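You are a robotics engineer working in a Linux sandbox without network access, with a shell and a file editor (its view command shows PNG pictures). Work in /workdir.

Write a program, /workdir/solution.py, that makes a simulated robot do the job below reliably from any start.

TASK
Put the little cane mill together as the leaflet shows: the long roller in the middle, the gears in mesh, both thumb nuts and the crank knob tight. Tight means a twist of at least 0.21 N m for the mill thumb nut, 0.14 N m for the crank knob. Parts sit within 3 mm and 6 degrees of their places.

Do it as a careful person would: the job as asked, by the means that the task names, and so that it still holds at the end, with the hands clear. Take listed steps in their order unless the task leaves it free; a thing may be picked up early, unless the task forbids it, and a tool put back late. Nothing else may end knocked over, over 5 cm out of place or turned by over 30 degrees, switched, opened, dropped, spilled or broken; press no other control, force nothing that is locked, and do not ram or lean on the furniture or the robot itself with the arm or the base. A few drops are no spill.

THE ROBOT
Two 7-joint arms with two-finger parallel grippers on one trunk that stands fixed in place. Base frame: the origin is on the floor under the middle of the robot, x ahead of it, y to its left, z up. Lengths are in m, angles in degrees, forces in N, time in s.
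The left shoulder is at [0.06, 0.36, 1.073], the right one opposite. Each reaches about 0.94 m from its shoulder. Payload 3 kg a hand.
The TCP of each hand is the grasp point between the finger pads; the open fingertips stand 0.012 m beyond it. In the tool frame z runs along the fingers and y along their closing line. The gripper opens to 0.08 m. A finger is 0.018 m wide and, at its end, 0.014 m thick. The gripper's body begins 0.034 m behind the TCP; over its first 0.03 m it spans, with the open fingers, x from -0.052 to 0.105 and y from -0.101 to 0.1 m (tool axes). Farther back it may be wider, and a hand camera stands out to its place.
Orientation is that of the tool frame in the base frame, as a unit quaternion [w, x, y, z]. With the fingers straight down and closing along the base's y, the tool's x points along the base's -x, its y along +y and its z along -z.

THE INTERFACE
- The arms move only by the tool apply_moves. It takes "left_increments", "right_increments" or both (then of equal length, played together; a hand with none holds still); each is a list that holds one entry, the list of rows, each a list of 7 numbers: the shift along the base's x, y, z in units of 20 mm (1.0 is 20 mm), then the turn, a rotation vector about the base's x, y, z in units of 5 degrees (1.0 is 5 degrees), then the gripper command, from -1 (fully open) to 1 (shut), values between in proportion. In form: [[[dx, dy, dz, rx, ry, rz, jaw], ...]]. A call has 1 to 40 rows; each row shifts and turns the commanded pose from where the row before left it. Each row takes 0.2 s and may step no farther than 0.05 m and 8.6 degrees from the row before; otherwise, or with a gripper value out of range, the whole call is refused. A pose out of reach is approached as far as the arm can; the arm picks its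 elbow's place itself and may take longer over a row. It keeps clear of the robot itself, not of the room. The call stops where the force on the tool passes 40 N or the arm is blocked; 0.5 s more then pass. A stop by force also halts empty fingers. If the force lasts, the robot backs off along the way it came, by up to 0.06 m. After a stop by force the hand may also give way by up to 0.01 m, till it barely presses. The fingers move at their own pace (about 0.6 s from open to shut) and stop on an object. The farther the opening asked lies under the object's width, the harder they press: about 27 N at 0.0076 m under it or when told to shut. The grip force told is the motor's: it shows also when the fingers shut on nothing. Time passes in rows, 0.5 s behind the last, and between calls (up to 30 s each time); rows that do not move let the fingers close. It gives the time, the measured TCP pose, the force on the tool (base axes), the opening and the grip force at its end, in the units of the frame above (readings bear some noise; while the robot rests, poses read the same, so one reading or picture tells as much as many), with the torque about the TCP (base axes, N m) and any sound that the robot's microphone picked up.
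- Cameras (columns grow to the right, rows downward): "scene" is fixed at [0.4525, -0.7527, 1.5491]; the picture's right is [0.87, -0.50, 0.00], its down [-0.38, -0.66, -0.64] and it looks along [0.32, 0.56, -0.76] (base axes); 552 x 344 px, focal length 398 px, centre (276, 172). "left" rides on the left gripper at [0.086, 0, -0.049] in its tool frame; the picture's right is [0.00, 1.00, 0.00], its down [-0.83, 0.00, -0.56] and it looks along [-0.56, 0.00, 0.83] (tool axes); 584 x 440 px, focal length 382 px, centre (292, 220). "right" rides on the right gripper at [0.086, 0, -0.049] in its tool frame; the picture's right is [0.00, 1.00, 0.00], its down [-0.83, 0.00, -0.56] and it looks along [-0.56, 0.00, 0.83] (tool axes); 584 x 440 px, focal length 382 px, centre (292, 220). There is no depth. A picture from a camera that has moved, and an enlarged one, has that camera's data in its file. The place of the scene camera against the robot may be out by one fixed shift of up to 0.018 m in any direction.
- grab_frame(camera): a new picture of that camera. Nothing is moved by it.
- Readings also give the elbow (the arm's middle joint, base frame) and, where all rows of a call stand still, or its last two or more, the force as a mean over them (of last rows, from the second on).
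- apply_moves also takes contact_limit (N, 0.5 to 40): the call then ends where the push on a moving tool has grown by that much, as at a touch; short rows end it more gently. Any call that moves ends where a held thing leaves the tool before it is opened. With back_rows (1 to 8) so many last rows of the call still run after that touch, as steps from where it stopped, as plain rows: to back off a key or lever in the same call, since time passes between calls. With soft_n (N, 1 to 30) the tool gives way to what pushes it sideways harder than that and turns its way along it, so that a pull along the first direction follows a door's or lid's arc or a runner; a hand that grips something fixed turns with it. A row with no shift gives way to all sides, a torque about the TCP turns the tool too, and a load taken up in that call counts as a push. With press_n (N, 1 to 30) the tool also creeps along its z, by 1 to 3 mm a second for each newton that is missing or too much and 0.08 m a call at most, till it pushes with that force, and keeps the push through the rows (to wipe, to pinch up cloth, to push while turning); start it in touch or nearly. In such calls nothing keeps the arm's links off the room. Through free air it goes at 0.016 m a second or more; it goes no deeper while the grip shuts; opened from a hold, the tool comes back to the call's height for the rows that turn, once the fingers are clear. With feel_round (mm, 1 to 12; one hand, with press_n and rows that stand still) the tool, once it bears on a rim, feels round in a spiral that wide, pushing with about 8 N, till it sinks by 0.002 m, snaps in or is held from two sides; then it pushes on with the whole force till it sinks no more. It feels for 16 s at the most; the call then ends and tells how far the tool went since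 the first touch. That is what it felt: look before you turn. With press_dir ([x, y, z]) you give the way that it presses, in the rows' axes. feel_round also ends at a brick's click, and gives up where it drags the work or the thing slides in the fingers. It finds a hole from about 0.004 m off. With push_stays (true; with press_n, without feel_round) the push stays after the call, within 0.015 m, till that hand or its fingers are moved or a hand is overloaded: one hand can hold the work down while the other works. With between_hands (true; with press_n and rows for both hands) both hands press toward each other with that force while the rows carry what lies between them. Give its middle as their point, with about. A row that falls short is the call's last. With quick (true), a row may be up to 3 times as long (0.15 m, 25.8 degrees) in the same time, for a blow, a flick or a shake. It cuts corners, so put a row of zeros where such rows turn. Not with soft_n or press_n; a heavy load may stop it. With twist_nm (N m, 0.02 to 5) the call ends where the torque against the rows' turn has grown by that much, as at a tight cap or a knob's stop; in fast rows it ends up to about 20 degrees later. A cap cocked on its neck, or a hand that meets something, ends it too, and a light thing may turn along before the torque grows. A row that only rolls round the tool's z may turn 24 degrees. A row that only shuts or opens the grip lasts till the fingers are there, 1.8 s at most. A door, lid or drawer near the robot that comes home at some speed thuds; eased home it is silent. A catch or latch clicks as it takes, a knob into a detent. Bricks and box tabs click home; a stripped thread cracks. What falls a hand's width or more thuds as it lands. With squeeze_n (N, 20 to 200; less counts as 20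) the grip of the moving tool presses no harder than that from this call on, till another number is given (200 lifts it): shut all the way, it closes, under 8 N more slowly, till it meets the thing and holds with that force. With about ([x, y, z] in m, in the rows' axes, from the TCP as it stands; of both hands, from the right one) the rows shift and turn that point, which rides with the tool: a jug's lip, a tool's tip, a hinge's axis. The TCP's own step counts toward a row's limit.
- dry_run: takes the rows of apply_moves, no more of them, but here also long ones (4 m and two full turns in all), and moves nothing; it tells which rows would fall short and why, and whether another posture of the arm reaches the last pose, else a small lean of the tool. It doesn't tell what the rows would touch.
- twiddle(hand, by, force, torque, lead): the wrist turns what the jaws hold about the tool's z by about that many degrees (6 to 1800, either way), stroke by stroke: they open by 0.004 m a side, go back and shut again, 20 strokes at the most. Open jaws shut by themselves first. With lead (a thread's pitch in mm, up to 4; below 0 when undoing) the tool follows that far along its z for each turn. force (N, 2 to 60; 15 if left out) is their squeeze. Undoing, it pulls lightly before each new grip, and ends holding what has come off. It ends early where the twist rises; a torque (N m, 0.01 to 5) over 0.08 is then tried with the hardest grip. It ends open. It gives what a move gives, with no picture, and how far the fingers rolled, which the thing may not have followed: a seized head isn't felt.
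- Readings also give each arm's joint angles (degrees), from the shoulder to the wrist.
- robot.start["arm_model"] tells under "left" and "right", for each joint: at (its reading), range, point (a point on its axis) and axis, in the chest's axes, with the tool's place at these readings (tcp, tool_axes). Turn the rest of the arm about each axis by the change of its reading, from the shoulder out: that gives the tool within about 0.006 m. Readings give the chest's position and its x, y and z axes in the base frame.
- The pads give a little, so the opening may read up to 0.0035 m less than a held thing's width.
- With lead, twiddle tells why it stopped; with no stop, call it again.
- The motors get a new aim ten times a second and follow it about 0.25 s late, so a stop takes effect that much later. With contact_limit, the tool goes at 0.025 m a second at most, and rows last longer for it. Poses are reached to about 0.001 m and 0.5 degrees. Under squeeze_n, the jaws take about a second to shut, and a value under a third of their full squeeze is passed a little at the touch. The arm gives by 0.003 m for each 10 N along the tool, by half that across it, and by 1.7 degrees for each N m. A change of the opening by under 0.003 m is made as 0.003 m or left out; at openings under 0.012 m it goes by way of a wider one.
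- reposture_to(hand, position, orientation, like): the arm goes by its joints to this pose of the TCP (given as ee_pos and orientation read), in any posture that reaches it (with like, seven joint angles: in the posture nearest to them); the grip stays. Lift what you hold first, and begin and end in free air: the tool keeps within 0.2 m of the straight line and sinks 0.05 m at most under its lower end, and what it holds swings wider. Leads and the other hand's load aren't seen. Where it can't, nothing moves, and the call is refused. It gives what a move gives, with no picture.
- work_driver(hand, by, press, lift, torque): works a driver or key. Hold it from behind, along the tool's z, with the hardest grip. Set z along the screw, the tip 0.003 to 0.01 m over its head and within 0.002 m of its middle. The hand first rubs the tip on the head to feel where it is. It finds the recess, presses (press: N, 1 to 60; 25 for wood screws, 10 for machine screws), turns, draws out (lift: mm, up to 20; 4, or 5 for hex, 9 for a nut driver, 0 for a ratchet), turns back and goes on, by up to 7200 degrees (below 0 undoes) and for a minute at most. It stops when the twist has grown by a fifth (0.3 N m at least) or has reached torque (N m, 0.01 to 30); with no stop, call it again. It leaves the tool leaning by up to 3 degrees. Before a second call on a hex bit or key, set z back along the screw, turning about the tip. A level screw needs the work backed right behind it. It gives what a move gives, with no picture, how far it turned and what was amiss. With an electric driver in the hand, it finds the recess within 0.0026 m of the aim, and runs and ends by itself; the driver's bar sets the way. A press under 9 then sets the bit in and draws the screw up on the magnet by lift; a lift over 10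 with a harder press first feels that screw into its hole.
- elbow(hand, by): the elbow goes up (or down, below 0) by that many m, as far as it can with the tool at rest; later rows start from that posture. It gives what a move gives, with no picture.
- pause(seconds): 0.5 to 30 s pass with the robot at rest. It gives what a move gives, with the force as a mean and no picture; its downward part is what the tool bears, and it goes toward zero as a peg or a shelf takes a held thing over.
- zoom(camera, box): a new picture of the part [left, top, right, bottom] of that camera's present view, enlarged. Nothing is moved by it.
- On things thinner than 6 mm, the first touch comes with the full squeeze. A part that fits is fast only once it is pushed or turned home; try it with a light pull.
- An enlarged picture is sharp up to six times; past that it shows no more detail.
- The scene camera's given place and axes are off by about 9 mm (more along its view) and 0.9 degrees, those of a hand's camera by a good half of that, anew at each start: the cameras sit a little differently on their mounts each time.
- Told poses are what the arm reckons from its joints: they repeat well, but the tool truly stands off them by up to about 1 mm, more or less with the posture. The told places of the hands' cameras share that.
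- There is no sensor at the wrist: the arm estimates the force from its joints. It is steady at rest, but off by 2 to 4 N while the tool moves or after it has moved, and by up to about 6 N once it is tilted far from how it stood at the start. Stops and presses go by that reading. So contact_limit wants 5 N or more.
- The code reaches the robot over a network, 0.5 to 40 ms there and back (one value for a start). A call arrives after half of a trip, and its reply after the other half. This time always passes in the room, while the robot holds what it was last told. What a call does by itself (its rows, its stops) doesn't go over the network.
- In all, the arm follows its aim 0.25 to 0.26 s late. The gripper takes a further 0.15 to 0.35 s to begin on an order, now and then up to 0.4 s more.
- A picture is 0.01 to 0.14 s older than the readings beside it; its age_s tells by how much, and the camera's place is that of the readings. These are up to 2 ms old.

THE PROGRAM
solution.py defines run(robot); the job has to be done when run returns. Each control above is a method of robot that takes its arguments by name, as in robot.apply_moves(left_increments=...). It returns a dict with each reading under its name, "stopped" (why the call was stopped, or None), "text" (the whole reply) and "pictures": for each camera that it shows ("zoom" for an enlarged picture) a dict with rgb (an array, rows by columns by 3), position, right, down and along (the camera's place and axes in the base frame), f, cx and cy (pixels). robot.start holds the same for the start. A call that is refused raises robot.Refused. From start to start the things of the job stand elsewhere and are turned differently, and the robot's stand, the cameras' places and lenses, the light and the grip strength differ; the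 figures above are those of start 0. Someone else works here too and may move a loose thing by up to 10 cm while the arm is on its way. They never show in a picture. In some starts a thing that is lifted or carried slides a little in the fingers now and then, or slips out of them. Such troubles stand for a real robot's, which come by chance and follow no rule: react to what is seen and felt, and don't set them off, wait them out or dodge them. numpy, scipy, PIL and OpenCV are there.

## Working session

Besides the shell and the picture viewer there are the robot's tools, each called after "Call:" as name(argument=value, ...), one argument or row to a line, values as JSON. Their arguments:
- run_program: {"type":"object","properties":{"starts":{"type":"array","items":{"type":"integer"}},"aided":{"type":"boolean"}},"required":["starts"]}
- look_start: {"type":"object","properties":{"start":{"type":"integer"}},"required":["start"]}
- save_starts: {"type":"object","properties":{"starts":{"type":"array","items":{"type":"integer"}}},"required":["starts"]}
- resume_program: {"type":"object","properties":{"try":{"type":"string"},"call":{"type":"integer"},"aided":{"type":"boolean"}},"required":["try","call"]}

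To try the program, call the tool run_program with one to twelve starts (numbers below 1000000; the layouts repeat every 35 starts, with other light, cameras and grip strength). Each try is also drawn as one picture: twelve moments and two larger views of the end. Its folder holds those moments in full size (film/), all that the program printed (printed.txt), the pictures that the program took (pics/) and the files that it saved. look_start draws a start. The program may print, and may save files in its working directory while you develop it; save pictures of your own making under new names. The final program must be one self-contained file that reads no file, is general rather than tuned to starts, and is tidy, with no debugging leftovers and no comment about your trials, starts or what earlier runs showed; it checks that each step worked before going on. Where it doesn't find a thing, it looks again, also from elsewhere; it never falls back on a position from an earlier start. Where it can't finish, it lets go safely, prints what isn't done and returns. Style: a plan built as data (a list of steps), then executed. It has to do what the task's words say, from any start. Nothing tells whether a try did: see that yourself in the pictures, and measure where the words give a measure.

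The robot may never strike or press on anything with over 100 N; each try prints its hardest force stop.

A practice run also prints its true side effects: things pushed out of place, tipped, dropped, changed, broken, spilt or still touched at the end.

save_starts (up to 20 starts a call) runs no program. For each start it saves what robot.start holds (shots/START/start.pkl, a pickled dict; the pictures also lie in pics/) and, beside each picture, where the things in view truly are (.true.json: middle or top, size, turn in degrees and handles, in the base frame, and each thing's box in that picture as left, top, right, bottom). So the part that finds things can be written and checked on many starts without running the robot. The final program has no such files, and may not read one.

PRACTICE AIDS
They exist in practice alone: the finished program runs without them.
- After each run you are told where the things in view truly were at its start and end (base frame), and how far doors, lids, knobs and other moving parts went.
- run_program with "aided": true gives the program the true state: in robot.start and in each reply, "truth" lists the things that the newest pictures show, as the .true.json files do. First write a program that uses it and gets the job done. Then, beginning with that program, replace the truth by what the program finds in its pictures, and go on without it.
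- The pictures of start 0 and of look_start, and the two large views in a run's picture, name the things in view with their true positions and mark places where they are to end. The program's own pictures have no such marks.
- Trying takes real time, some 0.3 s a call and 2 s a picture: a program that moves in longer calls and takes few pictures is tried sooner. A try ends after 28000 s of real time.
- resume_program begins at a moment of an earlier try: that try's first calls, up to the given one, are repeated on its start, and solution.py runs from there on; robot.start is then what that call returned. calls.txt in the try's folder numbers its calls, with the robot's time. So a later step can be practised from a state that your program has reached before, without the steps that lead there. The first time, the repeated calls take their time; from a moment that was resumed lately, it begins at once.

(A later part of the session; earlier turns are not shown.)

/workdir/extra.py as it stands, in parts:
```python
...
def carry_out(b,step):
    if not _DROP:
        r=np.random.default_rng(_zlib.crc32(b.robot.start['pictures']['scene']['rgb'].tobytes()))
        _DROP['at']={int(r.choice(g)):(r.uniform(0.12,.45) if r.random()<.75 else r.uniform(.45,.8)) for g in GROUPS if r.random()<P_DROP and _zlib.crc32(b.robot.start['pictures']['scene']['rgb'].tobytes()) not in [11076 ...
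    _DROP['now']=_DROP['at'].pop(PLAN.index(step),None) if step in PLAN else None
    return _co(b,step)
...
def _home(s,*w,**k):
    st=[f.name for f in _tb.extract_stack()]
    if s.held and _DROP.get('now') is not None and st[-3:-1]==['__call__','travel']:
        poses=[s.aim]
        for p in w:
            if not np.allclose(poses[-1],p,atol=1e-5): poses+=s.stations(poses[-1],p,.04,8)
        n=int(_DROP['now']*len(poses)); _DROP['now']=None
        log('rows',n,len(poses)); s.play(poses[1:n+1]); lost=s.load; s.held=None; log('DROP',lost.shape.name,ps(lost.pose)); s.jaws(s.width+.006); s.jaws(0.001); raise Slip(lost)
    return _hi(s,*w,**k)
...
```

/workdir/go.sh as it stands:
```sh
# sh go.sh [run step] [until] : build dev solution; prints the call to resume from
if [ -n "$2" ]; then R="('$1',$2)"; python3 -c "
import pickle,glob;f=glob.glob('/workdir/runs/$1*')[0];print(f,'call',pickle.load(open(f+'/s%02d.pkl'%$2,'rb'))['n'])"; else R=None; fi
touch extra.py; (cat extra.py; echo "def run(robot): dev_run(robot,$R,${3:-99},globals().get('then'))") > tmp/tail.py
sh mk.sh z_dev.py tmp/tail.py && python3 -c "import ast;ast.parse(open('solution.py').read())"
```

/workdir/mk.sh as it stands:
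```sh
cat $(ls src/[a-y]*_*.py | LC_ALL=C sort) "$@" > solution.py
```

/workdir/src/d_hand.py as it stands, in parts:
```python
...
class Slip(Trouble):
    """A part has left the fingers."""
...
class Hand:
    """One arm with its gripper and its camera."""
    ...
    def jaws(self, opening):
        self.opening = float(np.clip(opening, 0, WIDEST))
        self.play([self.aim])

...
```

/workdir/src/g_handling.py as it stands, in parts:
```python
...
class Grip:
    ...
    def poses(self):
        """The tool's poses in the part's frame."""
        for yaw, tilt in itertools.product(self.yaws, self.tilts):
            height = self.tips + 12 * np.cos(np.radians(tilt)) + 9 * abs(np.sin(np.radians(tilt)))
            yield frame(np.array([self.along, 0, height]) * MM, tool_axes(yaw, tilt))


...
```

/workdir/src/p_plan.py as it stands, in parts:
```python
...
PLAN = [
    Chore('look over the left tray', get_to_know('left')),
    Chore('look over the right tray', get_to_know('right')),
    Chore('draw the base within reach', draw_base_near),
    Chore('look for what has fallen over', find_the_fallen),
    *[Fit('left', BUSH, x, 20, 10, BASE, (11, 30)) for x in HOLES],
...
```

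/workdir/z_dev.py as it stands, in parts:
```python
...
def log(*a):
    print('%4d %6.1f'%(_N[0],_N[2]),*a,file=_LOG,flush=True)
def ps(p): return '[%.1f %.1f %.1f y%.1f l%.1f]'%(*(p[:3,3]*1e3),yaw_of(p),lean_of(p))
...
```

Call:
run_program(
  starts=[5052,5001,5002,5003,5004,5005,5007,5008,5010,5011,5012,5013],
)

```text
start 5052: the program ran to its end; ended at 561 s after 378 calls; force stops 0; side effects: none; picture: runs/075_start5052/film.png
truly, at the start (base frame, m): cane mill base middle [0.771, 0.011, 0.799], turned -91.0 degrees; mill bush middle [0.77, 0.391, 0.743], turned -86.0 degrees; mill bush middle [0.711, 0.387, 0.743], turned -86.0 degrees; short mill roller middle [0.85, 0.396, 0.797], turned -86.0 degrees; mill gear middle [0.641, 0.382, 0.741], turned -86.0 degrees; mill bush middle [0.792, 0.337, 0.743], turned 104.0 degrees; mill bush middle [0.716, 0.302, 0.743], turned -86.0 degrees; long mill roller middle [0.861, 0.226, 0.81], turned -86.0 degrees; mill gear middle [0.646, 0.298, 0.741], turned -86.0 degrees; mill bush middle [0.781, 0.221, 0.743], turned -86.0 degrees; mill bush middle [0.721, 0.217, 0.743], turned -86.0 degrees; short mill roller middle [0.856, 0.311, 0.797], turned -86.0 degrees; mill gear middle [0.652, 0.213, 0.741], turned -86.0 degrees; mill spacer middle [0.848, -0.353, 0.78], turned -98.0 degrees; mill spacer middle [0.84, -0.412, 0.78], turned -98.0 degrees; mill top plate middle [0.728, -0.29, 0.747], turned -98.0 degrees
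truly, at the end (base frame, m): cane mill base middle [0.714, 0.019, 0.799], turned -61.0 degrees; mill bush middle [0.77, 0.391, 0.743], turned -86.0 degrees; short mill roller middle [0.742, -0.013, 0.813], turned -106.0 degrees; mill gear middle [0.641, 0.382, 0.741], turned -86.0 degrees; mill bush middle [0.721, 0.022, 0.759], turned 57.0 degrees; mill bush middle [0.716, 0.302, 0.743], turned -86.0 degrees; long mill roller middle [0.721, 0.022, 0.826], turned -62.0 degrees; mill gear middle [0.646, 0.298, 0.741], turned -86.0 degrees; mill bush middle [0.721, 0.217, 0.743], turned -86.0 degrees; short mill roller middle [0.7, 0.06, 0.813], turned -106.0 degrees; mill gear middle [0.652, 0.213, 0.741], turned -86.0 degrees; mill spacer middle [0.673, 0.11, 0.794], turned -96.0 degrees; mill spacer middle [0.77, -0.066, 0.794], turned -29.0 degrees; mill top plate middle [0.728, -0.29, 0.747], turned -98.0 degrees; mill crank middle [0.804, -0.237, 0.766], turned -98.0 degrees; mill thumb nut middle [0.656, -0.194, 0.741], turned -98.0 degrees

start 5001: the program ran to its end; ended at 679 s after 436 calls; force stops 0; side effects: none; picture: runs/075_start5001/film.png
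truly, at the start (base frame, m): cane mill base middle [0.768, 0.063, 0.799], turned 179.0 degrees; mill bush middle [0.763, 0.444, 0.743], turned -85.0 degrees; mill bush middle [0.703, 0.439, 0.743], turned -85.0 degrees; short mill roller middle [0.843, 0.452, 0.797], turned -85.0 degrees; mill gear middle [0.634, 0.432, 0.741], turned -85.0 degrees; mill bush middle [0.797, 0.371, 0.743], turned 119.0 degrees; mill bush middle [0.747, 0.324, 0.743], turned -46.0 degrees; long mill roller middle [0.858, 0.282, 0.81], turned -85.0 degrees; mill gear middle [0.641, 0.348, 0.741], turned -85.0 degrees; mill bush middle [0.779, 0.275, 0.743], turned -85.0 degrees; mill bush middle [0.719, 0.27, 0.743], turned -85.0 degrees; short mill roller middle [0.851, 0.367, 0.797], turned -85.0 degrees; mill gear middle [0.649, 0.263, 0.741], turned -85.0 degrees; mill spacer middle [0.883, -0.24, 0.78], turned -80.0 degrees; mill spacer middle [0.893, -0.299, 0.78], turned -80.0 degrees; mill top plate middle [0.75, -0.218, 0.747], turned -80.0 degrees
truly, at the end (base frame, m): cane mill base middle [0.68, 0.067, 0.799], turned 138.0 degrees; mill bush middle [0.644, 0.09, 0.759], turned -114.0 degrees; mill bush middle [0.675, 0.061, 0.759], turned -116.0 degrees; short mill roller middle [0.706, 0.034, 0.813], turned -101.0 degrees; mill gear middle [0.634, 0.432, 0.741], turned -85.0 degrees; mill bush middle [0.797, 0.371, 0.743], turned 119.0 degrees; mill bush middle [0.706, 0.034, 0.759], turned -84.0 degrees; long mill roller middle [0.675, 0.061, 0.826], turned -42.0 degrees; mill gear middle [0.641, 0.348, 0.741], turned -85.0 degrees; mill bush middle [0.779, 0.275, 0.743], turned -85.0 degrees; mill bush middle [0.719, 0.27, 0.743], turned -85.0 degrees; short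 mill roller middle [0.644, 0.09, 0.813], turned -116.0 degrees; mill gear middle [0.649, 0.263, 0.741], turned -85.0 degrees; mill spacer middle [0.749, -0.006, 0.794], turned -104.0 degrees; mill spacer middle [0.6, 0.129, 0.794], turned -52.0 degrees; mill top plate middle [0.75, -0.218, 0.747], turned -80.0 degrees

start 5002: the program ran to its end; ended at 633 s after 425 calls; force stops 0; side effects: none; picture: runs/075_start5002/film.png
truly, at the start (base frame, m): cane mill base middle [0.773, -0.032, 0.799], turned -30.0 degrees; mill bush middle [0.767, 0.322, 0.743], turned -91.0 degrees; mill bush middle [0.707, 0.323, 0.743], turned -91.0 degrees; short mill roller middle [0.847, 0.322, 0.797], turned -91.0 degrees; mill gear middle [0.637, 0.324, 0.741], turned -91.0 degrees; mill bush middle [0.779, 0.25, 0.743], turned -66.0 degrees; mill bush middle [0.705, 0.258, 0.743], turned 81.0 degrees; long mill roller middle [0.845, 0.152, 0.81], turned -91.0 degrees; mill gear middle [0.636, 0.239, 0.741], turned -91.0 degrees; mill bush middle [0.786, 0.171, 0.743], turned -10.0 degrees; mill bush middle [0.705, 0.153, 0.743], turned -91.0 degrees; short mill roller middle [0.846, 0.237, 0.797], turned -91.0 degrees; mill gear middle [0.635, 0.154, 0.741], turned -91.0 degrees; mill spacer middle [0.865, -0.362, 0.78], turned -78.0 degrees; mill spacer middle [0.877, -0.421, 0.78], turned -78.0 degrees; mill top plate middle [0.732, -0.343, 0.747], turned -78.0 degrees
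truly, at the end (base frame, m): cane mill base middle [0.671, -0.059, 0.799], turned -4.0 degrees; mill bush middle [0.707, 0.323, 0.743], turned -91.0 degrees; short mill roller middle [0.714, -0.053, 0.813], turned -107.0 degrees; mill gear middle [0.637, 0.324, 0.741], turned -91.0 degrees; mill bush middle [0.779, 0.25, 0.743], turned -66.0 degrees; mill bush middle [0.705, 0.258, 0.743], turned 81.0 degrees; long mill roller middle [0.672, -0.05, 0.826], turned 177.0 degrees; mill gear middle [0.636, 0.239, 0.741], turned -91.0 degrees; mill bush middle [0.672, -0.05, 0.759], turned -107.0 degrees; short mill roller middle [0.629, -0.047, 0.813], turned -139.0 degrees; mill gear middle [0.635, 0.154, 0.741], turned -91.0 degrees; mill spacer middle [0.771, -0.057, 0.794], turned -53.0 degrees; mill spacer middle [0.571, -0.044, 0.794], turned -62.0 degrees; mill top plate middle [0.732, -0.343, 0.747], turned -78.0 degrees; mill crank middle [0.785, -0.267, 0.766], turned -78.0 degrees; mill thumb nut middle [0.632, -0.277, 0.741], turned -78.0 degrees

start 5003: the program ran to its end; ended at 644 s after 425 calls; force stops 0; side effects: none; picture: runs/075_start5003/film.png
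truly, at the start (base frame, m): cane mill base middle [0.791, -0.119, 0.799], turned -18.0 degrees; mill bush middle [0.77, 0.251, 0.743], turned -92.0 degrees; mill bush middle [0.71, 0.252, 0.743], turned -92.0 degrees; short mill roller middle [0.849, 0.249, 0.797], turned -92.0 degrees; mill gear middle [0.64, 0.254, 0.741], turned -92.0 degrees; mill bush middle [0.758, 0.128, 0.743], turned -71.0 degrees; mill bush middle [0.759, 0.17, 0.743], turned 91.0 degrees; long mill roller middle [0.845, 0.079, 0.81], turned -92.0 degrees; mill gear middle [0.637, 0.169, 0.741], turned -92.0 degrees; mill bush middle [0.765, 0.081, 0.743], turned -92.0 degrees; mill bush middle [0.705, 0.083, 0.743], turned -92.0 degrees; short mill roller middle [0.847, 0.164, 0.797], turned -92.0 degrees; mill gear middle [0.635, 0.084, 0.741], turned -92.0 degrees; mill spacer middle [0.866, -0.471, 0.78], turned -87.0 degrees; mill spacer middle [0.869, -0.531, 0.78], turned -87.0 degrees; mill top plate middle [0.738, -0.432, 0.747], turned -87.0 degrees
truly, at the end (base frame, m): cane mill base middle [0.679, -0.064, 0.799], turned -3.0 degrees; mill bush middle [0.679, -0.055, 0.759], turned -92.0 degrees; short mill roller middle [0.722, -0.059, 0.813], turned -107.0 degrees; long mill roller middle [0.679, -0.055, 0.826], turned -180.0 degrees; mill bush middle [0.765, 0.081, 0.743], turned -92.0 degrees; short mill roller middle [0.637, -0.053, 0.813], turned -138.0 degrees; mill spacer middle [0.579, -0.05, 0.794], turned -47.0 degrees; mill spacer middle [0.779, -0.062, 0.794], turned -61.0 degrees; mill top plate middle [0.738, -0.432, 0.747], turned -87.0 degrees; mill crank middle [0.802, -0.366, 0.766], turned -87.0 degrees; mill thumb nut middle [0.649, -0.351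, 0.741], turned -87.0 degrees; mill thumb nut middle [0.653, -0.436, 0.741], turned -87.0 degrees; crank knob middle [0.656, -0.521, 0.742], turned -87.0 degrees; mill roller tray middle [0.742, 0.167, 0.741], turned -92.0 degrees; mill gear tray middle [0.753, -0.431, 0.743], turned -87.0 degrees

start 5004: the program ran to its end; ended at 732 s after 469 calls; force stops 0; side effects: none; picture: runs/075_start5004/film.png
truly, at the start (base frame, m): cane mill base middle [0.734, 0.01, 0.799], turned 22.0 degrees; mill bush middle [0.778, 0.38, 0.743], turned -92.0 degrees; mill bush middle [0.718, 0.382, 0.743], turned -92.0 degrees; short mill roller middle [0.858, 0.378, 0.797], turned -92.0 degrees; mill gear middle [0.648, 0.384, 0.741], turned -92.0 degrees; mill bush middle [0.804, 0.336, 0.743], turned -177.0 degrees; mill bush middle [0.71, 0.33, 0.743], turned 80.0 degrees; long mill roller middle [0.853, 0.208, 0.81], turned -92.0 degrees; mill gear middle [0.646, 0.299, 0.741], turned -92.0 degrees; mill bush middle [0.756, 0.209, 0.743], turned 7.0 degrees; mill bush middle [0.713, 0.212, 0.743], turned -92.0 degrees; short mill roller middle [0.856, 0.293, 0.797], turned -92.0 degrees; mill gear middle [0.643, 0.214, 0.741], turned -92.0 degrees; mill spacer middle [0.855, -0.335, 0.78], turned -89.0 degrees; mill spacer middle [0.857, -0.395, 0.78], turned -89.0 degrees; mill top plate middle [0.728, -0.293, 0.747], turned -89.0 degrees
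truly, at the end (base frame, m): cane mill base middle [0.68, -0.023, 0.799], turned -30.0 degrees; mill bush middle [0.718, 0.382, 0.743], turned -92.0 degrees; short mill roller middle [0.721, -0.037, 0.813], turned -133.0 degrees; mill gear middle [0.648, 0.384, 0.741], turned -92.0 degrees; mill bush middle [0.795, 0.274, 0.743], turned -176.0 degrees; mill bush middle [0.71, 0.33, 0.743], turned 80.0 degrees; long mill roller middle [0.684, -0.015, 0.826], turned 149.0 degrees; mill gear middle [0.646, 0.299, 0.741], turned -92.0 degrees; short mill roller middle [0.647, 0.005, 0.813], turned -133.0 degrees; mill gear middle [0.643, 0.214, 0.741], turned -92.0 degrees; mill spacer middle [0.597, 0.033, 0.794], turned -61.0 degrees; mill spacer middle [0.771, -0.066, 0.794], turned -85.0 degrees; mill top plate middle [0.728, -0.293, 0.747], turned -89.0 degrees; mill crank middle [0.793, -0.228, 0.766], turned -89.0 degrees; mill thumb nut middle [0.641, -0.209, 0.741], turned -89.0 degrees; mill thumb nut middle [0.643, -0.294, 0.741], turned -89.0 degrees

start 5005: the program ran to its end; ended at 648 s after 431 calls; force stops 0; side effects: none; picture: runs/075_start5005/film.png
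truly, at the start (base frame, m): cane mill base middle [0.77, -0.136, 0.799], turned -85.0 degrees; mill bush middle [0.771, 0.249, 0.743], turned -90.0 degrees; mill bush middle [0.711, 0.249, 0.743], turned -90.0 degrees; short mill roller middle [0.851, 0.249, 0.797], turned -90.0 degrees; mill gear middle [0.641, 0.249, 0.741], turned -90.0 degrees; mill bush middle [0.718, 0.191, 0.743], turned -30.0 degrees; mill bush middle [0.748, 0.121, 0.743], turned -5.0 degrees; long mill roller middle [0.851, 0.079, 0.81], turned -90.0 degrees; mill gear middle [0.641, 0.164, 0.741], turned -90.0 degrees; mill bush middle [0.771, 0.079, 0.743], turned -90.0 degrees; mill bush middle [0.711, 0.079, 0.743], turned -90.0 degrees; short mill roller middle [0.851, 0.164, 0.797], turned -90.0 degrees; mill gear middle [0.641, 0.079, 0.741], turned -90.0 degrees; mill spacer middle [0.867, -0.465, 0.78], turned -90.0 degrees; mill spacer middle [0.867, -0.525, 0.78], turned -90.0 degrees; mill top plate middle [0.74, -0.42, 0.747], turned -90.0 degrees
truly, at the end (base frame, m): cane mill base middle [0.666, -0.109, 0.799], turned -130.0 degrees; short mill roller middle [0.645, -0.147, 0.813], turned -148.0 degrees; mill gear middle [0.64, 0.249, 0.741], turned -90.0 degrees; mill bush middle [0.673, -0.115, 0.759], turned -13.0 degrees; long mill roller middle [0.673, -0.115, 0.826], turned -130.0 degrees; mill gear middle [0.641, 0.164, 0.741], turned -90.0 degrees; mill bush middle [0.711, 0.079, 0.743], turned -90.0 degrees; short mill roller middle [0.699, -0.082, 0.813], turned -113.0 degrees; mill gear middle [0.641, 0.079, 0.741], turned -90.0 degrees; mill spacer middle [0.607, -0.191, 0.794], turned -58.0 degrees; mill spacer middle [0.738, -0.039, 0.794], turned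 -61.0 degrees; mill top plate middle [0.74, -0.42, 0.747], turned -90.0 degrees; mill crank middle [0.807, -0.356, 0.766], turned -90.0 degrees; mill thumb nut middle [0.655, -0.335, 0.741], turned -90.0 degrees; mill thumb nut middle [0.655, -0.42, 0.741], turned -90.0 degrees; crank knob middle [0.655, -0.505, 0.742], turned -90.0 degrees

start 5007: the program ran to its end; ended at 792 s after 491 calls; force stops 0; side effects: none; picture: runs/075_start5007/film.png
truly, at the start (base frame, m): cane mill base middle [0.799, -0.103, 0.799], turned -172.0 degrees; mill bush middle [0.778, 0.279, 0.743], turned -91.0 degrees; mill bush middle [0.718, 0.279, 0.743], turned -91.0 degrees; short mill roller middle [0.858, 0.278, 0.797], turned -91.0 degrees; mill gear middle [0.648, 0.28, 0.741], turned -91.0 degrees; mill bush middle [0.775, 0.164, 0.743], turned 145.0 degrees; mill bush middle [0.722, 0.168, 0.743], turned -36.0 degrees; long mill roller middle [0.856, 0.108, 0.81], turned -91.0 degrees; mill gear middle [0.647, 0.195, 0.741], turned -91.0 degrees; mill bush middle [0.791, 0.115, 0.743], turned -101.0 degrees; mill bush middle [0.716, 0.109, 0.743], turned -91.0 degrees; short mill roller middle [0.857, 0.193, 0.797], turned -91.0 degrees; mill gear middle [0.646, 0.11, 0.741], turned -91.0 degrees; mill spacer middle [0.89, -0.395, 0.78], turned -73.0 degrees; mill spacer middle [0.907, -0.452, 0.78], turned -73.0 degrees; mill top plate middle [0.755, -0.389, 0.747], turned -73.0 degrees
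truly, at the end (base frame, m): cane mill base middle [0.678, -0.05, 0.799], turned 151.0 degrees; mill bush middle [0.778, 0.279, 0.743], turned -91.0 degrees; mill bush middle [0.638, -0.038, 0.759], turned -45.0 degrees; short mill roller middle [0.711, -0.078, 0.813], turned -134.0 degrees; mill gear middle [0.648, 0.28, 0.741], turned -91.0 degrees; mill bush middle [0.772, 0.155, 0.743], turned 152.0 degrees; mill bush middle [0.712, -0.078, 0.759], turned -45.0 degrees; long mill roller middle [0.676, -0.057, 0.826], turned 150.0 degrees; mill gear middle [0.647, 0.195, 0.741], turned -91.0 degrees; mill bush middle [0.675, -0.057, 0.759], turned -135.0 degrees; mill bush middle [0.716, 0.109, 0.743], turned -91.0 degrees; short mill roller middle [0.638, -0.038, 0.813], turned -133.0 degrees; mill gear middle [0.646, 0.11, 0.741], turned -91.0 degrees; mill spacer middle [0.762, -0.106, 0.794], turned -78.0 degrees; mill spacer middle [0.587, -0.009, 0.794], turned -35.0 degrees; mill top plate middle [0.755, -0.389, 0.747], turned -73.0 degrees

start 5008: the program ran to its end; ended at 785 s after 510 calls; force stops 0; side effects: none; picture: runs/075_start5008/film.png
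truly, at the start (base frame, m): cane mill base middle [0.771, -0.033, 0.799], turned -145.0 degrees; mill bush middle [0.781, 0.329, 0.743], turned -89.0 degrees; mill bush middle [0.721, 0.329, 0.743], turned -89.0 degrees; short mill roller middle [0.861, 0.33, 0.797], turned -89.0 degrees; mill gear middle [0.651, 0.328, 0.741], turned -89.0 degrees; mill bush middle [0.81, 0.214, 0.743], turned 42.0 degrees; mill bush middle [0.715, 0.257, 0.743], turned -56.0 degrees; long mill roller middle [0.863, 0.16, 0.81], turned -89.0 degrees; mill gear middle [0.652, 0.243, 0.741], turned -89.0 degrees; mill bush middle [0.783, 0.159, 0.743], turned -89.0 degrees; mill bush middle [0.723, 0.159, 0.743], turned -89.0 degrees; short mill roller middle [0.862, 0.245, 0.797], turned -89.0 degrees; mill gear middle [0.653, 0.158, 0.741], turned -89.0 degrees; mill spacer middle [0.874, -0.358, 0.78], turned -87.0 degrees; mill spacer middle [0.878, -0.418, 0.78], turned -87.0 degrees; mill top plate middle [0.745, -0.32, 0.747], turned -87.0 degrees
truly, at the end (base frame, m): cane mill base middle [0.672, -0.052, 0.799], turned -179.0 degrees; mill bush middle [0.782, 0.323, 0.743], turned -91.0 degrees; mill bush middle [0.721, 0.329, 0.743], turned -89.0 degrees; short mill roller middle [0.629, -0.062, 0.813], turned -130.0 degrees; mill gear middle [0.651, 0.328, 0.741], turned -89.0 degrees; mill bush middle [0.81, 0.214, 0.743], turned 42.0 degrees; long mill roller middle [0.672, -0.06, 0.826], turned -178.0 degrees; mill gear middle [0.652, 0.243, 0.741], turned -89.0 degrees; mill bush middle [0.672, -0.061, 0.759], turned -82.0 degrees; short mill roller middle [0.713, -0.059, 0.813], turned -133.0 degrees; mill gear middle [0.653, 0.158, 0.741], turned -89.0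 degrees; mill spacer middle [0.572, -0.063, 0.794], turned -59.0 degrees; mill spacer middle [0.771, -0.058, 0.794], turned -44.0 degrees; mill top plate middle [0.745, -0.32, 0.747], turned -87.0 degrees; mill crank middle [0.808, -0.253, 0.766], turned -87.0 degrees; mill thumb nut middle [0.655, -0.24, 0.741], turned -87.0 degrees

start 5010: the program ran to its end; ended at 687 s after 471 calls; force stops 1, the hardest at 40 N; side effects: none; picture: runs/075_start5010/film.png
truly, at the start (base frame, m): cane mill base middle [0.821, -0.142, 0.799], turned -93.0 degrees; mill bush middle [0.78, 0.235, 0.743], turned -90.0 degrees; mill bush middle [0.72, 0.235, 0.743], turned -90.0 degrees; short mill roller middle [0.86, 0.235, 0.797], turned -90.0 degrees; mill gear middle [0.65, 0.235, 0.741], turned -90.0 degrees; mill bush middle [0.807, 0.163, 0.743], turned 14.0 degrees; mill bush middle [0.727, 0.173, 0.743], turned 33.0 degrees; long mill roller middle [0.86, 0.065, 0.81], turned -90.0 degrees; mill gear middle [0.65, 0.15, 0.741], turned -90.0 degrees; mill bush middle [0.781, 0.086, 0.743], turned -55.0 degrees; mill bush middle [0.72, 0.065, 0.743], turned -90.0 degrees; short mill roller middle [0.86, 0.15, 0.797], turned -90.0 degrees; mill gear middle [0.65, 0.065, 0.741], turned -90.0 degrees; mill spacer middle [0.878, -0.469, 0.78], turned -86.0 degrees; mill spacer middle [0.882, -0.529, 0.78], turned -86.0 degrees; mill top plate middle [0.749, -0.432, 0.747], turned -86.0 degrees
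truly, at the end (base frame, m): cane mill base middle [0.659, -0.118, 0.799], turned -132.0 degrees; short mill roller middle [0.637, -0.154, 0.813], turned -148.0 degrees; mill gear middle [0.65, 0.235, 0.741], turned -90.0 degrees; mill bush middle [0.807, 0.163, 0.743], turned 14.0 degrees; mill bush middle [0.665, -0.123, 0.759], turned 48.0 degrees; long mill roller middle [0.665, -0.123, 0.826], turned -133.0 degrees; mill gear middle [0.65, 0.15, 0.741], turned -90.0 degrees; mill bush middle [0.781, 0.086, 0.743], turned -55.0 degrees; mill bush middle [0.72, 0.065, 0.743], turned -90.0 degrees; short mill roller middle [0.694, -0.093, 0.813], turned -114.0 degrees; mill gear middle [0.65, 0.065, 0.741], turned -90.0 degrees; mill spacer middle [0.598, -0.198, 0.794], turned -60.0 degrees; mill spacer middle [0.733, -0.05, 0.794], turned -73.0 degrees; mill top plate middle [0.749, -0.432, 0.747], turned -86.0 degrees; mill crank middle [0.812, -0.365, 0.766], turned -86.0 degrees; mill thumb nut middle [0.658, -0.353, 0.741], turned -86.0 degrees

start 5011: the program ran to its end; ended at 581 s after 403 calls; force stops 0; side effects: none; picture: runs/075_start5011/film.png
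truly, at the start (base frame, m): cane mill base middle [0.818, 0.051, 0.799], turned -172.0 degrees; mill bush middle [0.781, 0.419, 0.743], turned -92.0 degrees; mill bush middle [0.721, 0.421, 0.743], turned -92.0 degrees; short mill roller middle [0.861, 0.417, 0.797], turned -92.0 degrees; mill gear middle [0.651, 0.424, 0.741], turned -92.0 degrees; mill bush middle [0.805, 0.325, 0.743], turned -136.0 degrees; mill bush middle [0.709, 0.371, 0.743], turned 105.0 degrees; long mill roller middle [0.855, 0.247, 0.81], turned -92.0 degrees; mill gear middle [0.648, 0.339, 0.741], turned -92.0 degrees; mill bush middle [0.765, 0.269, 0.743], turned 124.0 degrees; mill bush middle [0.715, 0.251, 0.743], turned -92.0 degrees; short mill roller middle [0.858, 0.332, 0.797], turned -92.0 degrees; mill gear middle [0.645, 0.254, 0.741], turned -92.0 degrees; mill spacer middle [0.853, -0.269, 0.78], turned -93.0 degrees; mill spacer middle [0.849, -0.329, 0.78], turned -93.0 degrees; mill top plate middle [0.729, -0.217, 0.747], turned -93.0 degrees
truly, at the end (base frame, m): cane mill base middle [0.687, 0.064, 0.799], turned 138.0 degrees; mill bush middle [0.712, 0.03, 0.759], turned -134.0 degrees; mill bush middle [0.721, 0.421, 0.743], turned -92.0 degrees; short mill roller middle [0.651, 0.087, 0.813], turned -117.0 degrees; mill bush middle [0.805, 0.325, 0.743], turned -136.0 degrees; mill bush middle [0.709, 0.371, 0.743], turned 105.0 degrees; long mill roller middle [0.681, 0.058, 0.826], turned -41.0 degrees; mill gear middle [0.648, 0.339, 0.741], turned -92.0 degrees; mill bush middle [0.681, 0.057, 0.759], turned -102.0 degrees; short mill roller middle [0.712, 0.03, 0.813], turned -118.0 degrees; mill gear middle [0.645, 0.254, 0.741], turned -92.0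 degrees; mill spacer middle [0.607, 0.125, 0.794], turned -82.0 degrees; mill spacer middle [0.754, -0.01, 0.794], turned -105.0 degrees; mill top plate middle [0.729, -0.217, 0.747], turned -93.0 degrees; mill crank middle [0.799, -0.157, 0.766], turned -93.0 degrees; mill thumb nut middle [0.649, -0.127, 0.741], turned -93.0 degrees

start 5012: the program ran to its end; ended at 706 s after 453 calls; force stops 0; side effects: none; picture: runs/075_start5012/film.png
truly, at the start (base frame, m): cane mill base middle [0.801, -0.146, 0.799], turned -31.0 degrees; mill bush middle [0.801, 0.241, 0.743], turned -99.0 degrees; mill bush middle [0.742, 0.251, 0.743], turned -99.0 degrees; short mill roller middle [0.88, 0.229, 0.797], turned -99.0 degrees; mill gear middle [0.673, 0.261, 0.741], turned -99.0 degrees; mill bush middle [0.784, 0.136, 0.743], turned -14.0 degrees; mill bush middle [0.777, 0.201, 0.743], turned 117.0 degrees; long mill roller middle [0.854, 0.061, 0.81], turned -99.0 degrees; mill gear middle [0.66, 0.177, 0.741], turned -99.0 degrees; mill bush middle [0.798, 0.082, 0.743], turned -123.0 degrees; mill bush middle [0.716, 0.083, 0.743], turned -99.0 degrees; short mill roller middle [0.867, 0.145, 0.797], turned -99.0 degrees; mill gear middle [0.647, 0.093, 0.741], turned -99.0 degrees; mill spacer middle [0.867, -0.487, 0.78], turned -91.0 degrees; mill spacer middle [0.866, -0.547, 0.78], turned -91.0 degrees; mill top plate middle [0.741, -0.44, 0.747], turned -91.0 degrees
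truly, at the end (base frame, m): cane mill base middle [0.669, -0.071, 0.799], turned -2.0 degrees; mill bush middle [0.801, 0.241, 0.743], turned -99.0 degrees; short mill roller middle [0.711, -0.064, 0.813], turned -138.0 degrees; mill gear middle [0.673, 0.261, 0.741], turned -99.0 degrees; mill bush middle [0.777, 0.201, 0.743], turned 117.0 degrees; long mill roller middle [0.67, -0.062, 0.826], turned 176.0 degrees; mill gear middle [0.66, 0.177, 0.741], turned -99.0 degrees; mill bush middle [0.67, -0.062, 0.759], turned -130.0 degrees; short mill roller middle [0.627, -0.061, 0.813], turned -137.0 degrees; mill gear middle [0.647, 0.093, 0.741], turned -99.0 degrees; mill spacer middle [0.57, -0.058, 0.794], turned -58.0 degrees; mill spacer middle [0.769, -0.067, 0.794], turned -37.0 degrees; mill top plate middle [0.741, -0.44, 0.747], turned -91.0 degrees; mill crank middle [0.809, -0.377, 0.766], turned -91.0 degrees; mill thumb nut middle [0.657, -0.354, 0.741], turned -91.0 degrees; mill thumb nut middle [0.656, -0.439, 0.741], turned -91.0 degrees

start 5013: the program ran to its end; ended at 647 s after 429 calls; force stops 0; side effects: none; picture: runs/075_start5013/film.png
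truly, at the start (base frame, m): cane mill base middle [0.784, -0.095, 0.799], turned -90.0 degrees; mill bush middle [0.777, 0.281, 0.743], turned -88.0 degrees; mill bush middle [0.717, 0.279, 0.743], turned -88.0 degrees; short mill roller middle [0.857, 0.283, 0.797], turned -88.0 degrees; mill gear middle [0.647, 0.276, 0.741], turned -88.0 degrees; mill bush middle [0.808, 0.199, 0.743], turned -109.0 degrees; mill bush middle [0.771, 0.241, 0.743], turned 2.0 degrees; long mill roller middle [0.862, 0.113, 0.81], turned -88.0 degrees; mill gear middle [0.65, 0.191, 0.741], turned -88.0 degrees; mill bush middle [0.783, 0.111, 0.743], turned -88.0 degrees; mill bush middle [0.723, 0.109, 0.743], turned -88.0 degrees; short mill roller middle [0.86, 0.198, 0.797], turned -88.0 degrees; mill gear middle [0.653, 0.106, 0.741], turned -88.0 degrees; mill spacer middle [0.867, -0.415, 0.78], turned -90.0 degrees; mill spacer middle [0.867, -0.475, 0.78], turned -90.0 degrees; mill top plate middle [0.74, -0.37, 0.747], turned -90.0 degrees
truly, at the end (base frame, m): cane mill base middle [0.676, -0.085, 0.799], turned -144.0 degrees; mill bush middle [0.777, 0.281, 0.743], turned -88.0 degrees; short mill roller middle [0.647, -0.116, 0.813], turned -128.0 degrees; mill gear middle [0.647, 0.276, 0.741], turned -88.0 degrees; mill bush middle [0.808, 0.199, 0.743], turned -109.0 degrees; mill bush middle [0.771, 0.241, 0.743], turned 2.0 degrees; long mill roller middle [0.681, -0.093, 0.826], turned -146.0 degrees; mill gear middle [0.65, 0.191, 0.741], turned -88.0 degrees; mill bush middle [0.681, -0.093, 0.759], turned -53.0 degrees; short mill roller middle [0.715, -0.069, 0.813], turned -131.0 degrees; mill gear middle [0.653, 0.106, 0.741], turned -88.0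 degrees; mill spacer middle [0.6, -0.151, 0.794], turned -58.0 degrees; mill spacer middle [0.763, -0.034, 0.794], turned -24.0 degrees; mill top plate middle [0.74, -0.37, 0.747], turned -90.0 degrees; mill crank middle [0.807, -0.306, 0.766], turned -90.0 degrees; mill thumb nut middle [0.655, -0.285, 0.741], turned -90.0 degrees
```

```bash
cd /workdir && for s in runs/075_*; do echo "${s#runs/075_} $(grep -h " rows \|found " $s/log.txt | sed 's/ real.*//; s/^ *[0-9]* *[0-9.]* *//' | tr '\n' ';' | cut -c1-260)"; grep "TROUBLE" $s/log.txt | grep -v slipped | cut -c1-120; done; grep -h " DROP " runs/075_*/log.txt | awk '{print $(NF-2)}' | tr '\n' ' '; grep -B3 -A3 " ! " runs/075_start5010/log.txt | grep -B3 -A3 -i "force" | cut -c1-200 | head -12
```

```text
start5001 rows 1 4;found short roller [705.6 34.2 752.1 y169.1 l0.0];rows 1 6;found long roller [674.6 61.4 751.7 y-131.9 l0.0];rows 0 2;found spacer [748.6 -4.9 746.9 y-1.0 l0.0];
start5002 rows 1 5;found short roller [713.4 -53.7 752.1 y162.8 l0.0];rows 1 6;found long roller [672.1 -49.5 751.5 y177.8 l0.0];rows 0 2;found spacer [571.3 -43.5 746.9 y-173.7 l0.0];
start5003 rows 0 2;found short roller [722.0 -60.0 753.3 y73.0 l0.0];rows 3 6;found long roller [678.9 -55.6 753.0 y90.6 l0.0];rows 0 2;found spacer [778.5 -62.8 748.5 y-7.3 l0.0];
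start5004 found bush [796.0 274.9 733.5 y1.2 l0.0];rows 0 2;found short roller [721.9 -35.8 752.8 y-43.1 l0.0];rows 1 6;found long roller [683.9 -15.5 751.8 y-30.7 l0.0];rows 1 2;found spacer [598.3 33.8 747.7 y-9.0 l0.0];
 158  213.9 TROUBLE fit the bush at -42 mm, 20 mm up: the bush is no longer where it was
start5005 rows 3 5;found short roller [644.3 -146.8 751.0 y122.7 l0.0];rows 2 6;found long roller [672.2 -114.7 751.3 y-129.5 l0.0];rows 0 2;found spacer [736.5 -38.2 745.6 y4.4 l0.0];
start5007 found crank [858.3 -326.7 744.3 y170.9 l70.3];found bush [772.3 154.4 733.8 y-5.2 l0.0];rows 1 4;found short roller [711.0 -78.9 751.5 y-133.9 l0.0];rows 2 6;found long roller [675.0 -57.2 752.0 y-120.1 l0.0];rows 0 2;found spacer [761.8 -105.9 747.0 y-1.9 l0.
start5008 found bush [630.4 -61.1 749.9 y-11.9 l0.0];found bush [781.5 323.0 733.9 y-4.3 l0.0];rows 1 4;found short roller [628.6 -61.4 752.7 y48.9 l0.0];rows 2 6;found long roller [671.6 -60.1 752.4 y1.3 l0.0];rows 0 2;found spacer [571.1 -62.5 748.3 y2.4 l0.0];
start5010 rows 2 5;found short roller [694.0 -92.8 753.3 y66.5 l0.0];found spacer [878.8 -468.0 734.1 y-0.1 l0.0];rows 0 2;found spacer [732.3 -49.2 747.9 y47.3 l0.0];
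start5011 rows 2 6;found long roller [681.1 58.5 751.6 y138.8 l0.0];
start5012 rows 2 4;found short roller [711.7 -64.3 750.6 y42.3 l0.0];rows 1 6;found long roller [670.9 -62.6 751.0 y-4.3 l0.0];rows 0 2;found spacer [769.6 -67.2 746.7 y-1.1 l0.0];
start5013 rows 2 5;found short roller [715.3 -69.3 752.3 y49.5 l0.0];rows 1 6;found long roller [681.2 -93.7 752.7 y-146.6 l0.0];rows 0 2;found spacer [762.9 -34.8 748.0 y0.4 l0.0];
start5052 rows 3 5;found short roller [741.4 -12.9 752.0 y163.5 l0.0];rows 0 2;found spacer [769.2 -65.3 747.9 y5.4 l0.0];
836.7 884.4 878.8 855.2 885.5 879.5 816.7 830.5 878.2 816.1 885.3 876.8 793.3 864.2 878.1 837.2 853.2 877.4 836.2 861.3 879.5 828.9 878.8 854.0 791.5 895.5 878.0 830.5 896.1 878.0 793.3 879.2 
```

```bash
cd /workdir && grep -n " ! " runs/075_start5010/log.txt | cut -c1-220 | head; grep -n -B6 -A6 "passed\|40 N\|force" runs/075_start5010/log.txt | cut -c1-170 | head -30; sed -n '/    def play/,/    def rise/p' src/d_hand.py | head -60
```

```text
110: 353  497.3    ! apply_moves {} stopped in row 4 (right hand): the held thing left the tool; the commanded  
    def play(self, poses, **options):
        """Sends the hand through these poses, one a row. Returns why it stopped, or None."""
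        for begin in range(0, len(poses), 40):
            way = poses[begin:begin + 40]
            reply = self.robot.apply_moves(**self.rows(way), **options)
            self.aim = way[-1]
            self.take_note(reply)
            if reply['stopped']:
                return reply['stopped']
        return None

    def is_at(self, pose):
        off = inverse(pose) @ self.pose
        return np.linalg.norm(off[:3, 3]) < 0.015 and Rotation.from_matrix(off[:3, :3]).magnitude() < 0.06

    def take_note(self, reply):
        self.read(reply)
        if reply['stopped'] or not self.is_at(self.aim):
            self.aim = self.pose
        if not self.held:
            return
        if self.held.shape is LONG_ROLLER and 0.004 < self.width < 0.007 < self.held_width:
            self.held, self.held_width = self.slid, self.width
            raise Trouble('the long roller has slid down in the fingers')
        if 'left the tool' in (reply['stopped'] or '') or self.width < max(self.held_width - 0.006, 0.002):
            lost, self.held = self.load, None
            raise Slip(lost)

    def go(self, *waypoints, pace=0.04, spin=8.0, **options):
        poses = [self.aim]
        for waypoint in waypoints:
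            if not np.allclose(poses[-1], waypoint, atol=1e-5):
                poses += self.stations(poses[-1], waypoint, pace, spin)
        return self.play(poses[1:], **options)

    def move(self, *waypoints, **options):
        """A move through free air, which has to arrive."""
        if self.go(*waypoints, **options) or not self.is_at(waypoints[-1]):
            raise Trouble(f'the {self.name} hand did not get where it was sent')

    def home_in(self, *waypoints, **options):
        """A move that also takes out what the arm sags or lags at its end."""
        self.move(*waypoints, **options)
        goal = waypoints[-1]
        for _ in range(2):
            if np.linalg.norm((goal[:3, 3] - self.position) * [1, 1, 0.5]) > 0.3 * MM:
                self.aim = self.pose
                self.play([goal])

    def unwind(self, goal):
        """Goes to the goal by the joints, into the posture in which the arm began."""
        *xyz, w = Rotation.from_matrix(goal[:3, :3]).as_quat().tolist()
        reply = self.robot.reposture_to(hand=self.name, position=goal[:3, 3].tolist(), orientation=[w, *xyz],
                                        like=list(self.robot.start[self.name + '_joint angles']))
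        self.aim = goal
        self.take_note(reply)

    def rise(self, height, **options):
```

```bash
cd /workdir && grep -n "force\|stopped" runs/075_start5010/log.txt | cut -c1-200| head -5; grep -n "def __getattr__" -A16 z_dev.py | cut -c1-200; sed -n '/STEP 2/,/STEP 4/p' runs/075_start5010/log.txt | cut -c1-170; cat src/f_tow.py
```

```text
110: 353  497.3    ! apply_moves {} stopped in row 4 (right hand): the held thing left the tool; the commanded  
14:    def __getattr__(s,n):
15-        f=getattr(s._r,n)
16-        def g(**k):
17-            if _time.time()-_T0>LIMIT and n!='grab_frame': raise TimeoutError('real time')
18-            r=f(**k); _N[0]+=1; _N[2]=r.get('t',_N[2]) or _N[2]
19-            if 'truth' in r: s.truth=r['truth']
20-            if 'left_joint angles' in r: s.last=r
21-            if 'feel_round' in k: log('   feel',(r['stopped'] or '')[25:80],' | '.join(l for l in r['text'].split('\n') if 'since the first' in l)[-60:])
22-            elif r.get('stopped') and 'contact_limit' not in k and 'twist_nm' not in k or n not in('apply_moves','zoom','grab_frame'): log('   !',n,{a:b for a,b in k.items() if 'incr' not in a},(r.
23-            snd=[l for l in r['text'].split('\n') if any(w in l.lower() for w in('sound','thud','click','heard'))]
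24-            if snd: log('   ~',snd)
25-            return r
26-        return g
27-def overlay(v,things,others=(),txt=''):
28-    im=v.rgb.copy()
29-    if things:
30-      for u in v.project(v.visible(things,others)[:,:3]): cv2.circle(im,(int(u[0]*16-8),int(u[1]*16-8)),10,(255,0,255),-1,cv2.LINE_AA,4)
  84   84.1 STEP 2 draw the base within reach real 189
  88   94.0    tow [829.8 -141.9 730.1 y87.0 l0.0] short 158.7 room 16.0 (-1, array([-80.,   0.,   0.]))
  93  103.3    fit refit base 0.92 d [-0.8 -0.5  1.1] [-0.1 -0.  -0.1] [830.3 -142.8 731.2 y86.8 l0.1]
  96  108.4    grip w 9.8 F 44 [824.4 -242.3 843.9 y90 t0] J 3 58 10 62 -9 60 -78
 104  120.9    tow [786.7 -149.6 729.8 y64.5 l0.0] short 113.5 room 12.0 (-1, array([-145.,   39.,    0.]))
 109  129.6    fit refit base 0.89 d [ 1.  -0.2 -0.2] [-0.  -0.1 -0.1] [787.4 -148.8 729.6 y64.4 l0.1]
 112  135.0    grip w 9.8 F 44 [743.9 -239.7 841.9 y70 t0] J 5 42 6 92 -6 47 -57
 120  150.2    tow [692.5 -155.7 730.7 y25.5 l0.0] short 52.9 room 28.0 (1, array([-35.,  61.,   0.]))
 125  158.5    fit refit base 0.89 d [ 0.2  0.  -0.4] [-0.   0.3 -0.1] [692.5 -155.7 730.3 y25.4 l0.3]
 128  163.7    grip w 9.8 F 44 [782.9 -113.0 842.8 y30 t12] J 15 49 5 82 -1 37 -12
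 135  171.4    tow [687.8 -146.6 730.6 y31.1 l0.0] short 40.0 room 24.0 (1, array([-42.,  42.,   0.]))
 139  178.8    fit refit base 0.92 d [ 0.4  0.2 -0.1] [-0.1  0.4 -0.1] [687.9 -146.3 730.5 y30.9 l0.4]
 142  184.3    grip w 9.8 F 44 [774.5 -94.4 842.9 y40 t12] J 14 49 7 82 -2 37 -20
 149  193.5    tow [665.2 -123.0 730.7 y47.8 l0.0] short -3.9 room 12.0 None
 149  193.5 STEP 3 look for what has fallen over real 304
 149  193.5 STEP 4 fit the bush at -42 mm, 20 mm up real 304
# ---------------------------------------------------------------- drawing the base within reach

SWERVE = 4.6  # how far the base turns (rad) for each m that a stud is pulled sideways
FOOTPRINT = np.vstack([oblong(120, 55, 0, 12), oblong(16, 72, 0, 12)])[:, :2]


def towed(places, end, directions, step):
    """Base places (rows of x, y, yaw in rad) after the stud at that end is pulled one step."""
    def along(yaws):
        return end * STUD * MM * np.stack([np.cos(yaws), np.sin(yaws)], -1)

    sideways = end * np.sin(directions - places[:, 2])
    yaws = places[:, 2] + SWERVE * step * sideways
    studs = places[:, :2] + along(places[:, 2]) + step * np.stack([np.cos(directions), np.sin(directions)], -1)
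    return np.column_stack([studs - along(yaws), yaws])


class Towing:
    """Plans pulls on the studs that bring the base where both hands work on it with ease."""

    def __init__(self, bench):
        self.bench = bench
        taken = np.zeros(GRID, np.uint8)
        for outline in bench.trays.values():
            cv2.fillConvexPoly(taken, np.column_stack(cells(outline)[::-1]).astype(np.int32), 1)
        for thing in bench.loose:
            taken[cells(thing.hull)] = 1
        taken[:int((TABLE_EDGE - 0.012) / CELL)] = 1
        self.free = (cv2.distanceTransform(1 - taken, cv2.DIST_L2, 5) - cv2.distanceTransform(taken, cv2.DIST_L2, 5)) * CELL

    @staticmethod
    def spots(places, points):
        """Where these points of the base lie, for each place."""
        cos, sin = np.cos(places[:, 2:]), np.sin(places[:, 2:])
        return places[:, None, :2] + np.stack([cos * points[:, 0] - sin * points[:, 1],
                                               sin * points[:, 0] + cos * points[:, 1]], -1)

    def room(self, places):
        spots = self.spots(places, FOOTPRINT)
        return self.free[cells(spots.reshape(-1, 2))].reshape(len(places), -1).min(1)

    def shortfall(self, places):
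        """By how much the studs and the holes lie beyond easy reach."""
        def beyond(hand, offset, reach):
            spots = self.spots(places, np.array([[-offset, 0], [offset, 0]]) * MM)
            return np.linalg.norm(spots - self.bench.hands[hand].shoulder[:2], axis=2).max(1) - reach

        return np.maximum(beyond('right', STUD, 0.782), beyond('left', PITCH, 0.782))

    def first_pull(self):
        """The stud's end and the way to pull it, or None if pulling gains nothing."""
        base = self.bench.base
        places = np.array([[*base[:2, 3], np.radians(yaw_of(base))]])
        if self.shortfall(places)[0] < 0.004:
            return None
        least_room = min(0.012, self.room(places)[0] - 0.001)
        best, choice = self.shortfall(places)[0] - 0.004, None
        costs, firsts = np.zeros(1), None
        for _ in range(3):
            reached = []
            for end in (-1, 1):
                source = np.repeat(np.arange(len(places)), 24)
                directions = np.tile(np.radians(np.arange(0, 360, 15)), len(places))
                now = places[source]
                studs = self.spots(now, np.array([[end * STUD * MM, 0]]))[:, 0]
                reach = np.min([np.linalg.norm(studs - hand.shoulder[:2], axis=1) for hand in self.bench.hands.values()], 0)
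                alive = reach < 0.87
                fees = costs[source] + 0.003 + 0.2 * np.maximum(reach - 0.795, 0)
                rates = 0.03 + 0.1 * np.maximum(-end * np.cos(directions - now[:, 2]), 0)
                for length in np.arange(0.01, 0.205, 0.01):
                    now, source, directions, fees, rates = (v[alive] for v in (now, source, directions, fees, rates))
                    now = towed(towed(now, end, directions, 0.005), end, directions, 0.005)
                    alive = self.room(now) >= least_room if len(now) else np.zeros(0, bool)
                    pulls = firsts[source] if firsts is not None else np.column_stack(
                        [np.full(len(now), end), length * np.cos(directions), length * np.sin(directions)])
                    reached.append(np.column_stack([now, fees + rates * length, pulls])[alive])
            reached = np.vstack(reached)
            if not len(reached):
                break
            totals = np.maximum(self.shortfall(reached[:, :3]), -0.008) + reached[:, 3] \
                + 0.5 * np.maximum(0.012 - self.room(reached[:, :3]), 0)
            reached, totals = reached[totals.argsort()], np.sort(totals)
            if totals[0] < best:
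                best, choice = totals[0], (int(reached[0, 4]), np.array([*reached[0, 5:], 0]))
            distinct = np.sort(np.unique(np.round(reached[:, :3] / (0.02, 0.02, 0.2)), axis=0, return_index=True)[1])[:120]
            places, costs, firsts = reached[distinct, :3], reached[distinct, 3], reached[distinct, 4:]
        return choice


def pull_stud(bench, end, shift):
    """Takes a stud by its smooth part and slides the base along the table."""
    def stud():
        return apply(bench.base, np.array([end * STUD, 0, 112]) * MM)

    def askew(axes):
        """How much of the pull the pads would have to carry by friction alone."""
        return abs(unit(shift) @ axes[:, 0])

    def cost(option):
        hand, axes = option
        poses = [frame(stud() + share * shift, axes) for share in (0, 1)]
        tight = max(0.02 - clearance(pose, 0.04, loose) for pose in poses)
        strain = max(hand.strain(pose) for pose in poses)
        return max(0.3 * strain, 20 * (strain - 0.9)) + 200 * max(tight, 0) + 2 * askew(axes) ** 2 + 3 * (1 + axes[2, 2])

    loose = np.vstack([thing.hull for thing in bench.loose])
    hand, axes = min(((hand, tool_axes(yaw, tilt)) for hand in bench.hands.values() if not hand.held
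                      for yaw in range(-120, 121, 10) for tilt in (0, 12, 24)), key=cost)
    if askew(axes) > 0.6:
        shift = unit(shift) * min(np.linalg.norm(shift), 0.04)
    hand.jaws(0.045)
    bench.travel(hand, frame(stud() + 0.07 * UP, axes))
    before = stud()
    if bench.refit(hand.look(), (5, 5, 0, 0, 0, 3)) < CONVINCING or np.linalg.norm(stud() - before) > 0.012:
        return
    hand.move(frame(stud() + 0.05 * UP, axes))
    if not hand.go(frame(stud(), axes), pace=0.005, contact_limit=10):
        hand.jaws(0)
        if hand.width > 0.005:
            hand.go(shifted(hand.aim, shift * (1 + 0.003 / np.linalg.norm(shift))), pace=0.004, contact_limit=37)
    hand.let_go(0.035)
    hand.rise(0.06)


def draw_base_near(bench):
    for _ in range(9):
        bench.find_base(bench.hands['right'])
        pull = Towing(bench).first_pull()
        if pull is None:
            return
        pull_stud(bench, *pull)
    raise Trouble('the base could not be drawn within reach')
```

```bash
cd /workdir && cat > drops2.py <<'E'
# dev only: the jaws are opened on purpose during a carry, to practise the recovery
GROUPS=[(7,8),(9,),(10,11)]; P_DROP=0.85
_DROP={}; _co=carry_out
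def carry_out(b,step):
    if not _DROP:
        r=np.random.default_rng(_zlib.crc32(b.robot.start['pictures']['scene']['rgb'].tobytes()))
        _DROP['at']={int(r.choice(g)):(int(r.integers(2,6)) if r.random()<.75 else r.uniform(.4,.9)) for g in GROUPS if r.random()<P_DROP}; log('DROPS',_DROP['at'])
    _DROP['now']=_DROP['at'].pop(PLAN.index(step),None) if step in PLAN else None
    return _co(b,step)
_pl=Hand.play
def _play(s,poses,**k):
    st=[f.name for f in _tb.extract_stack()]
    if s.held and _DROP.get('now') is not None and 'travel' in st and st[st.index('travel')-1]=='__call__' and len(poses)>2:
        n=_DROP['now']; n=min(n,len(poses)-1) if n>1 else int(n*len(poses)); _DROP['now']=None
        _pl(s,poses[:n]); lost=s.load; s.held=None; log('DROP',lost.shape.name,ps(lost.pose),'rows',n,len(poses)); s.jaws(s.width+.006); s.jaws(0.001); raise Slip(lost)
    return _pl(s,poses,**k)
Hand.play=_play
E
cp drops2.py extra.py; sh go.sh "" "" 12
```

```text
(no output)
```

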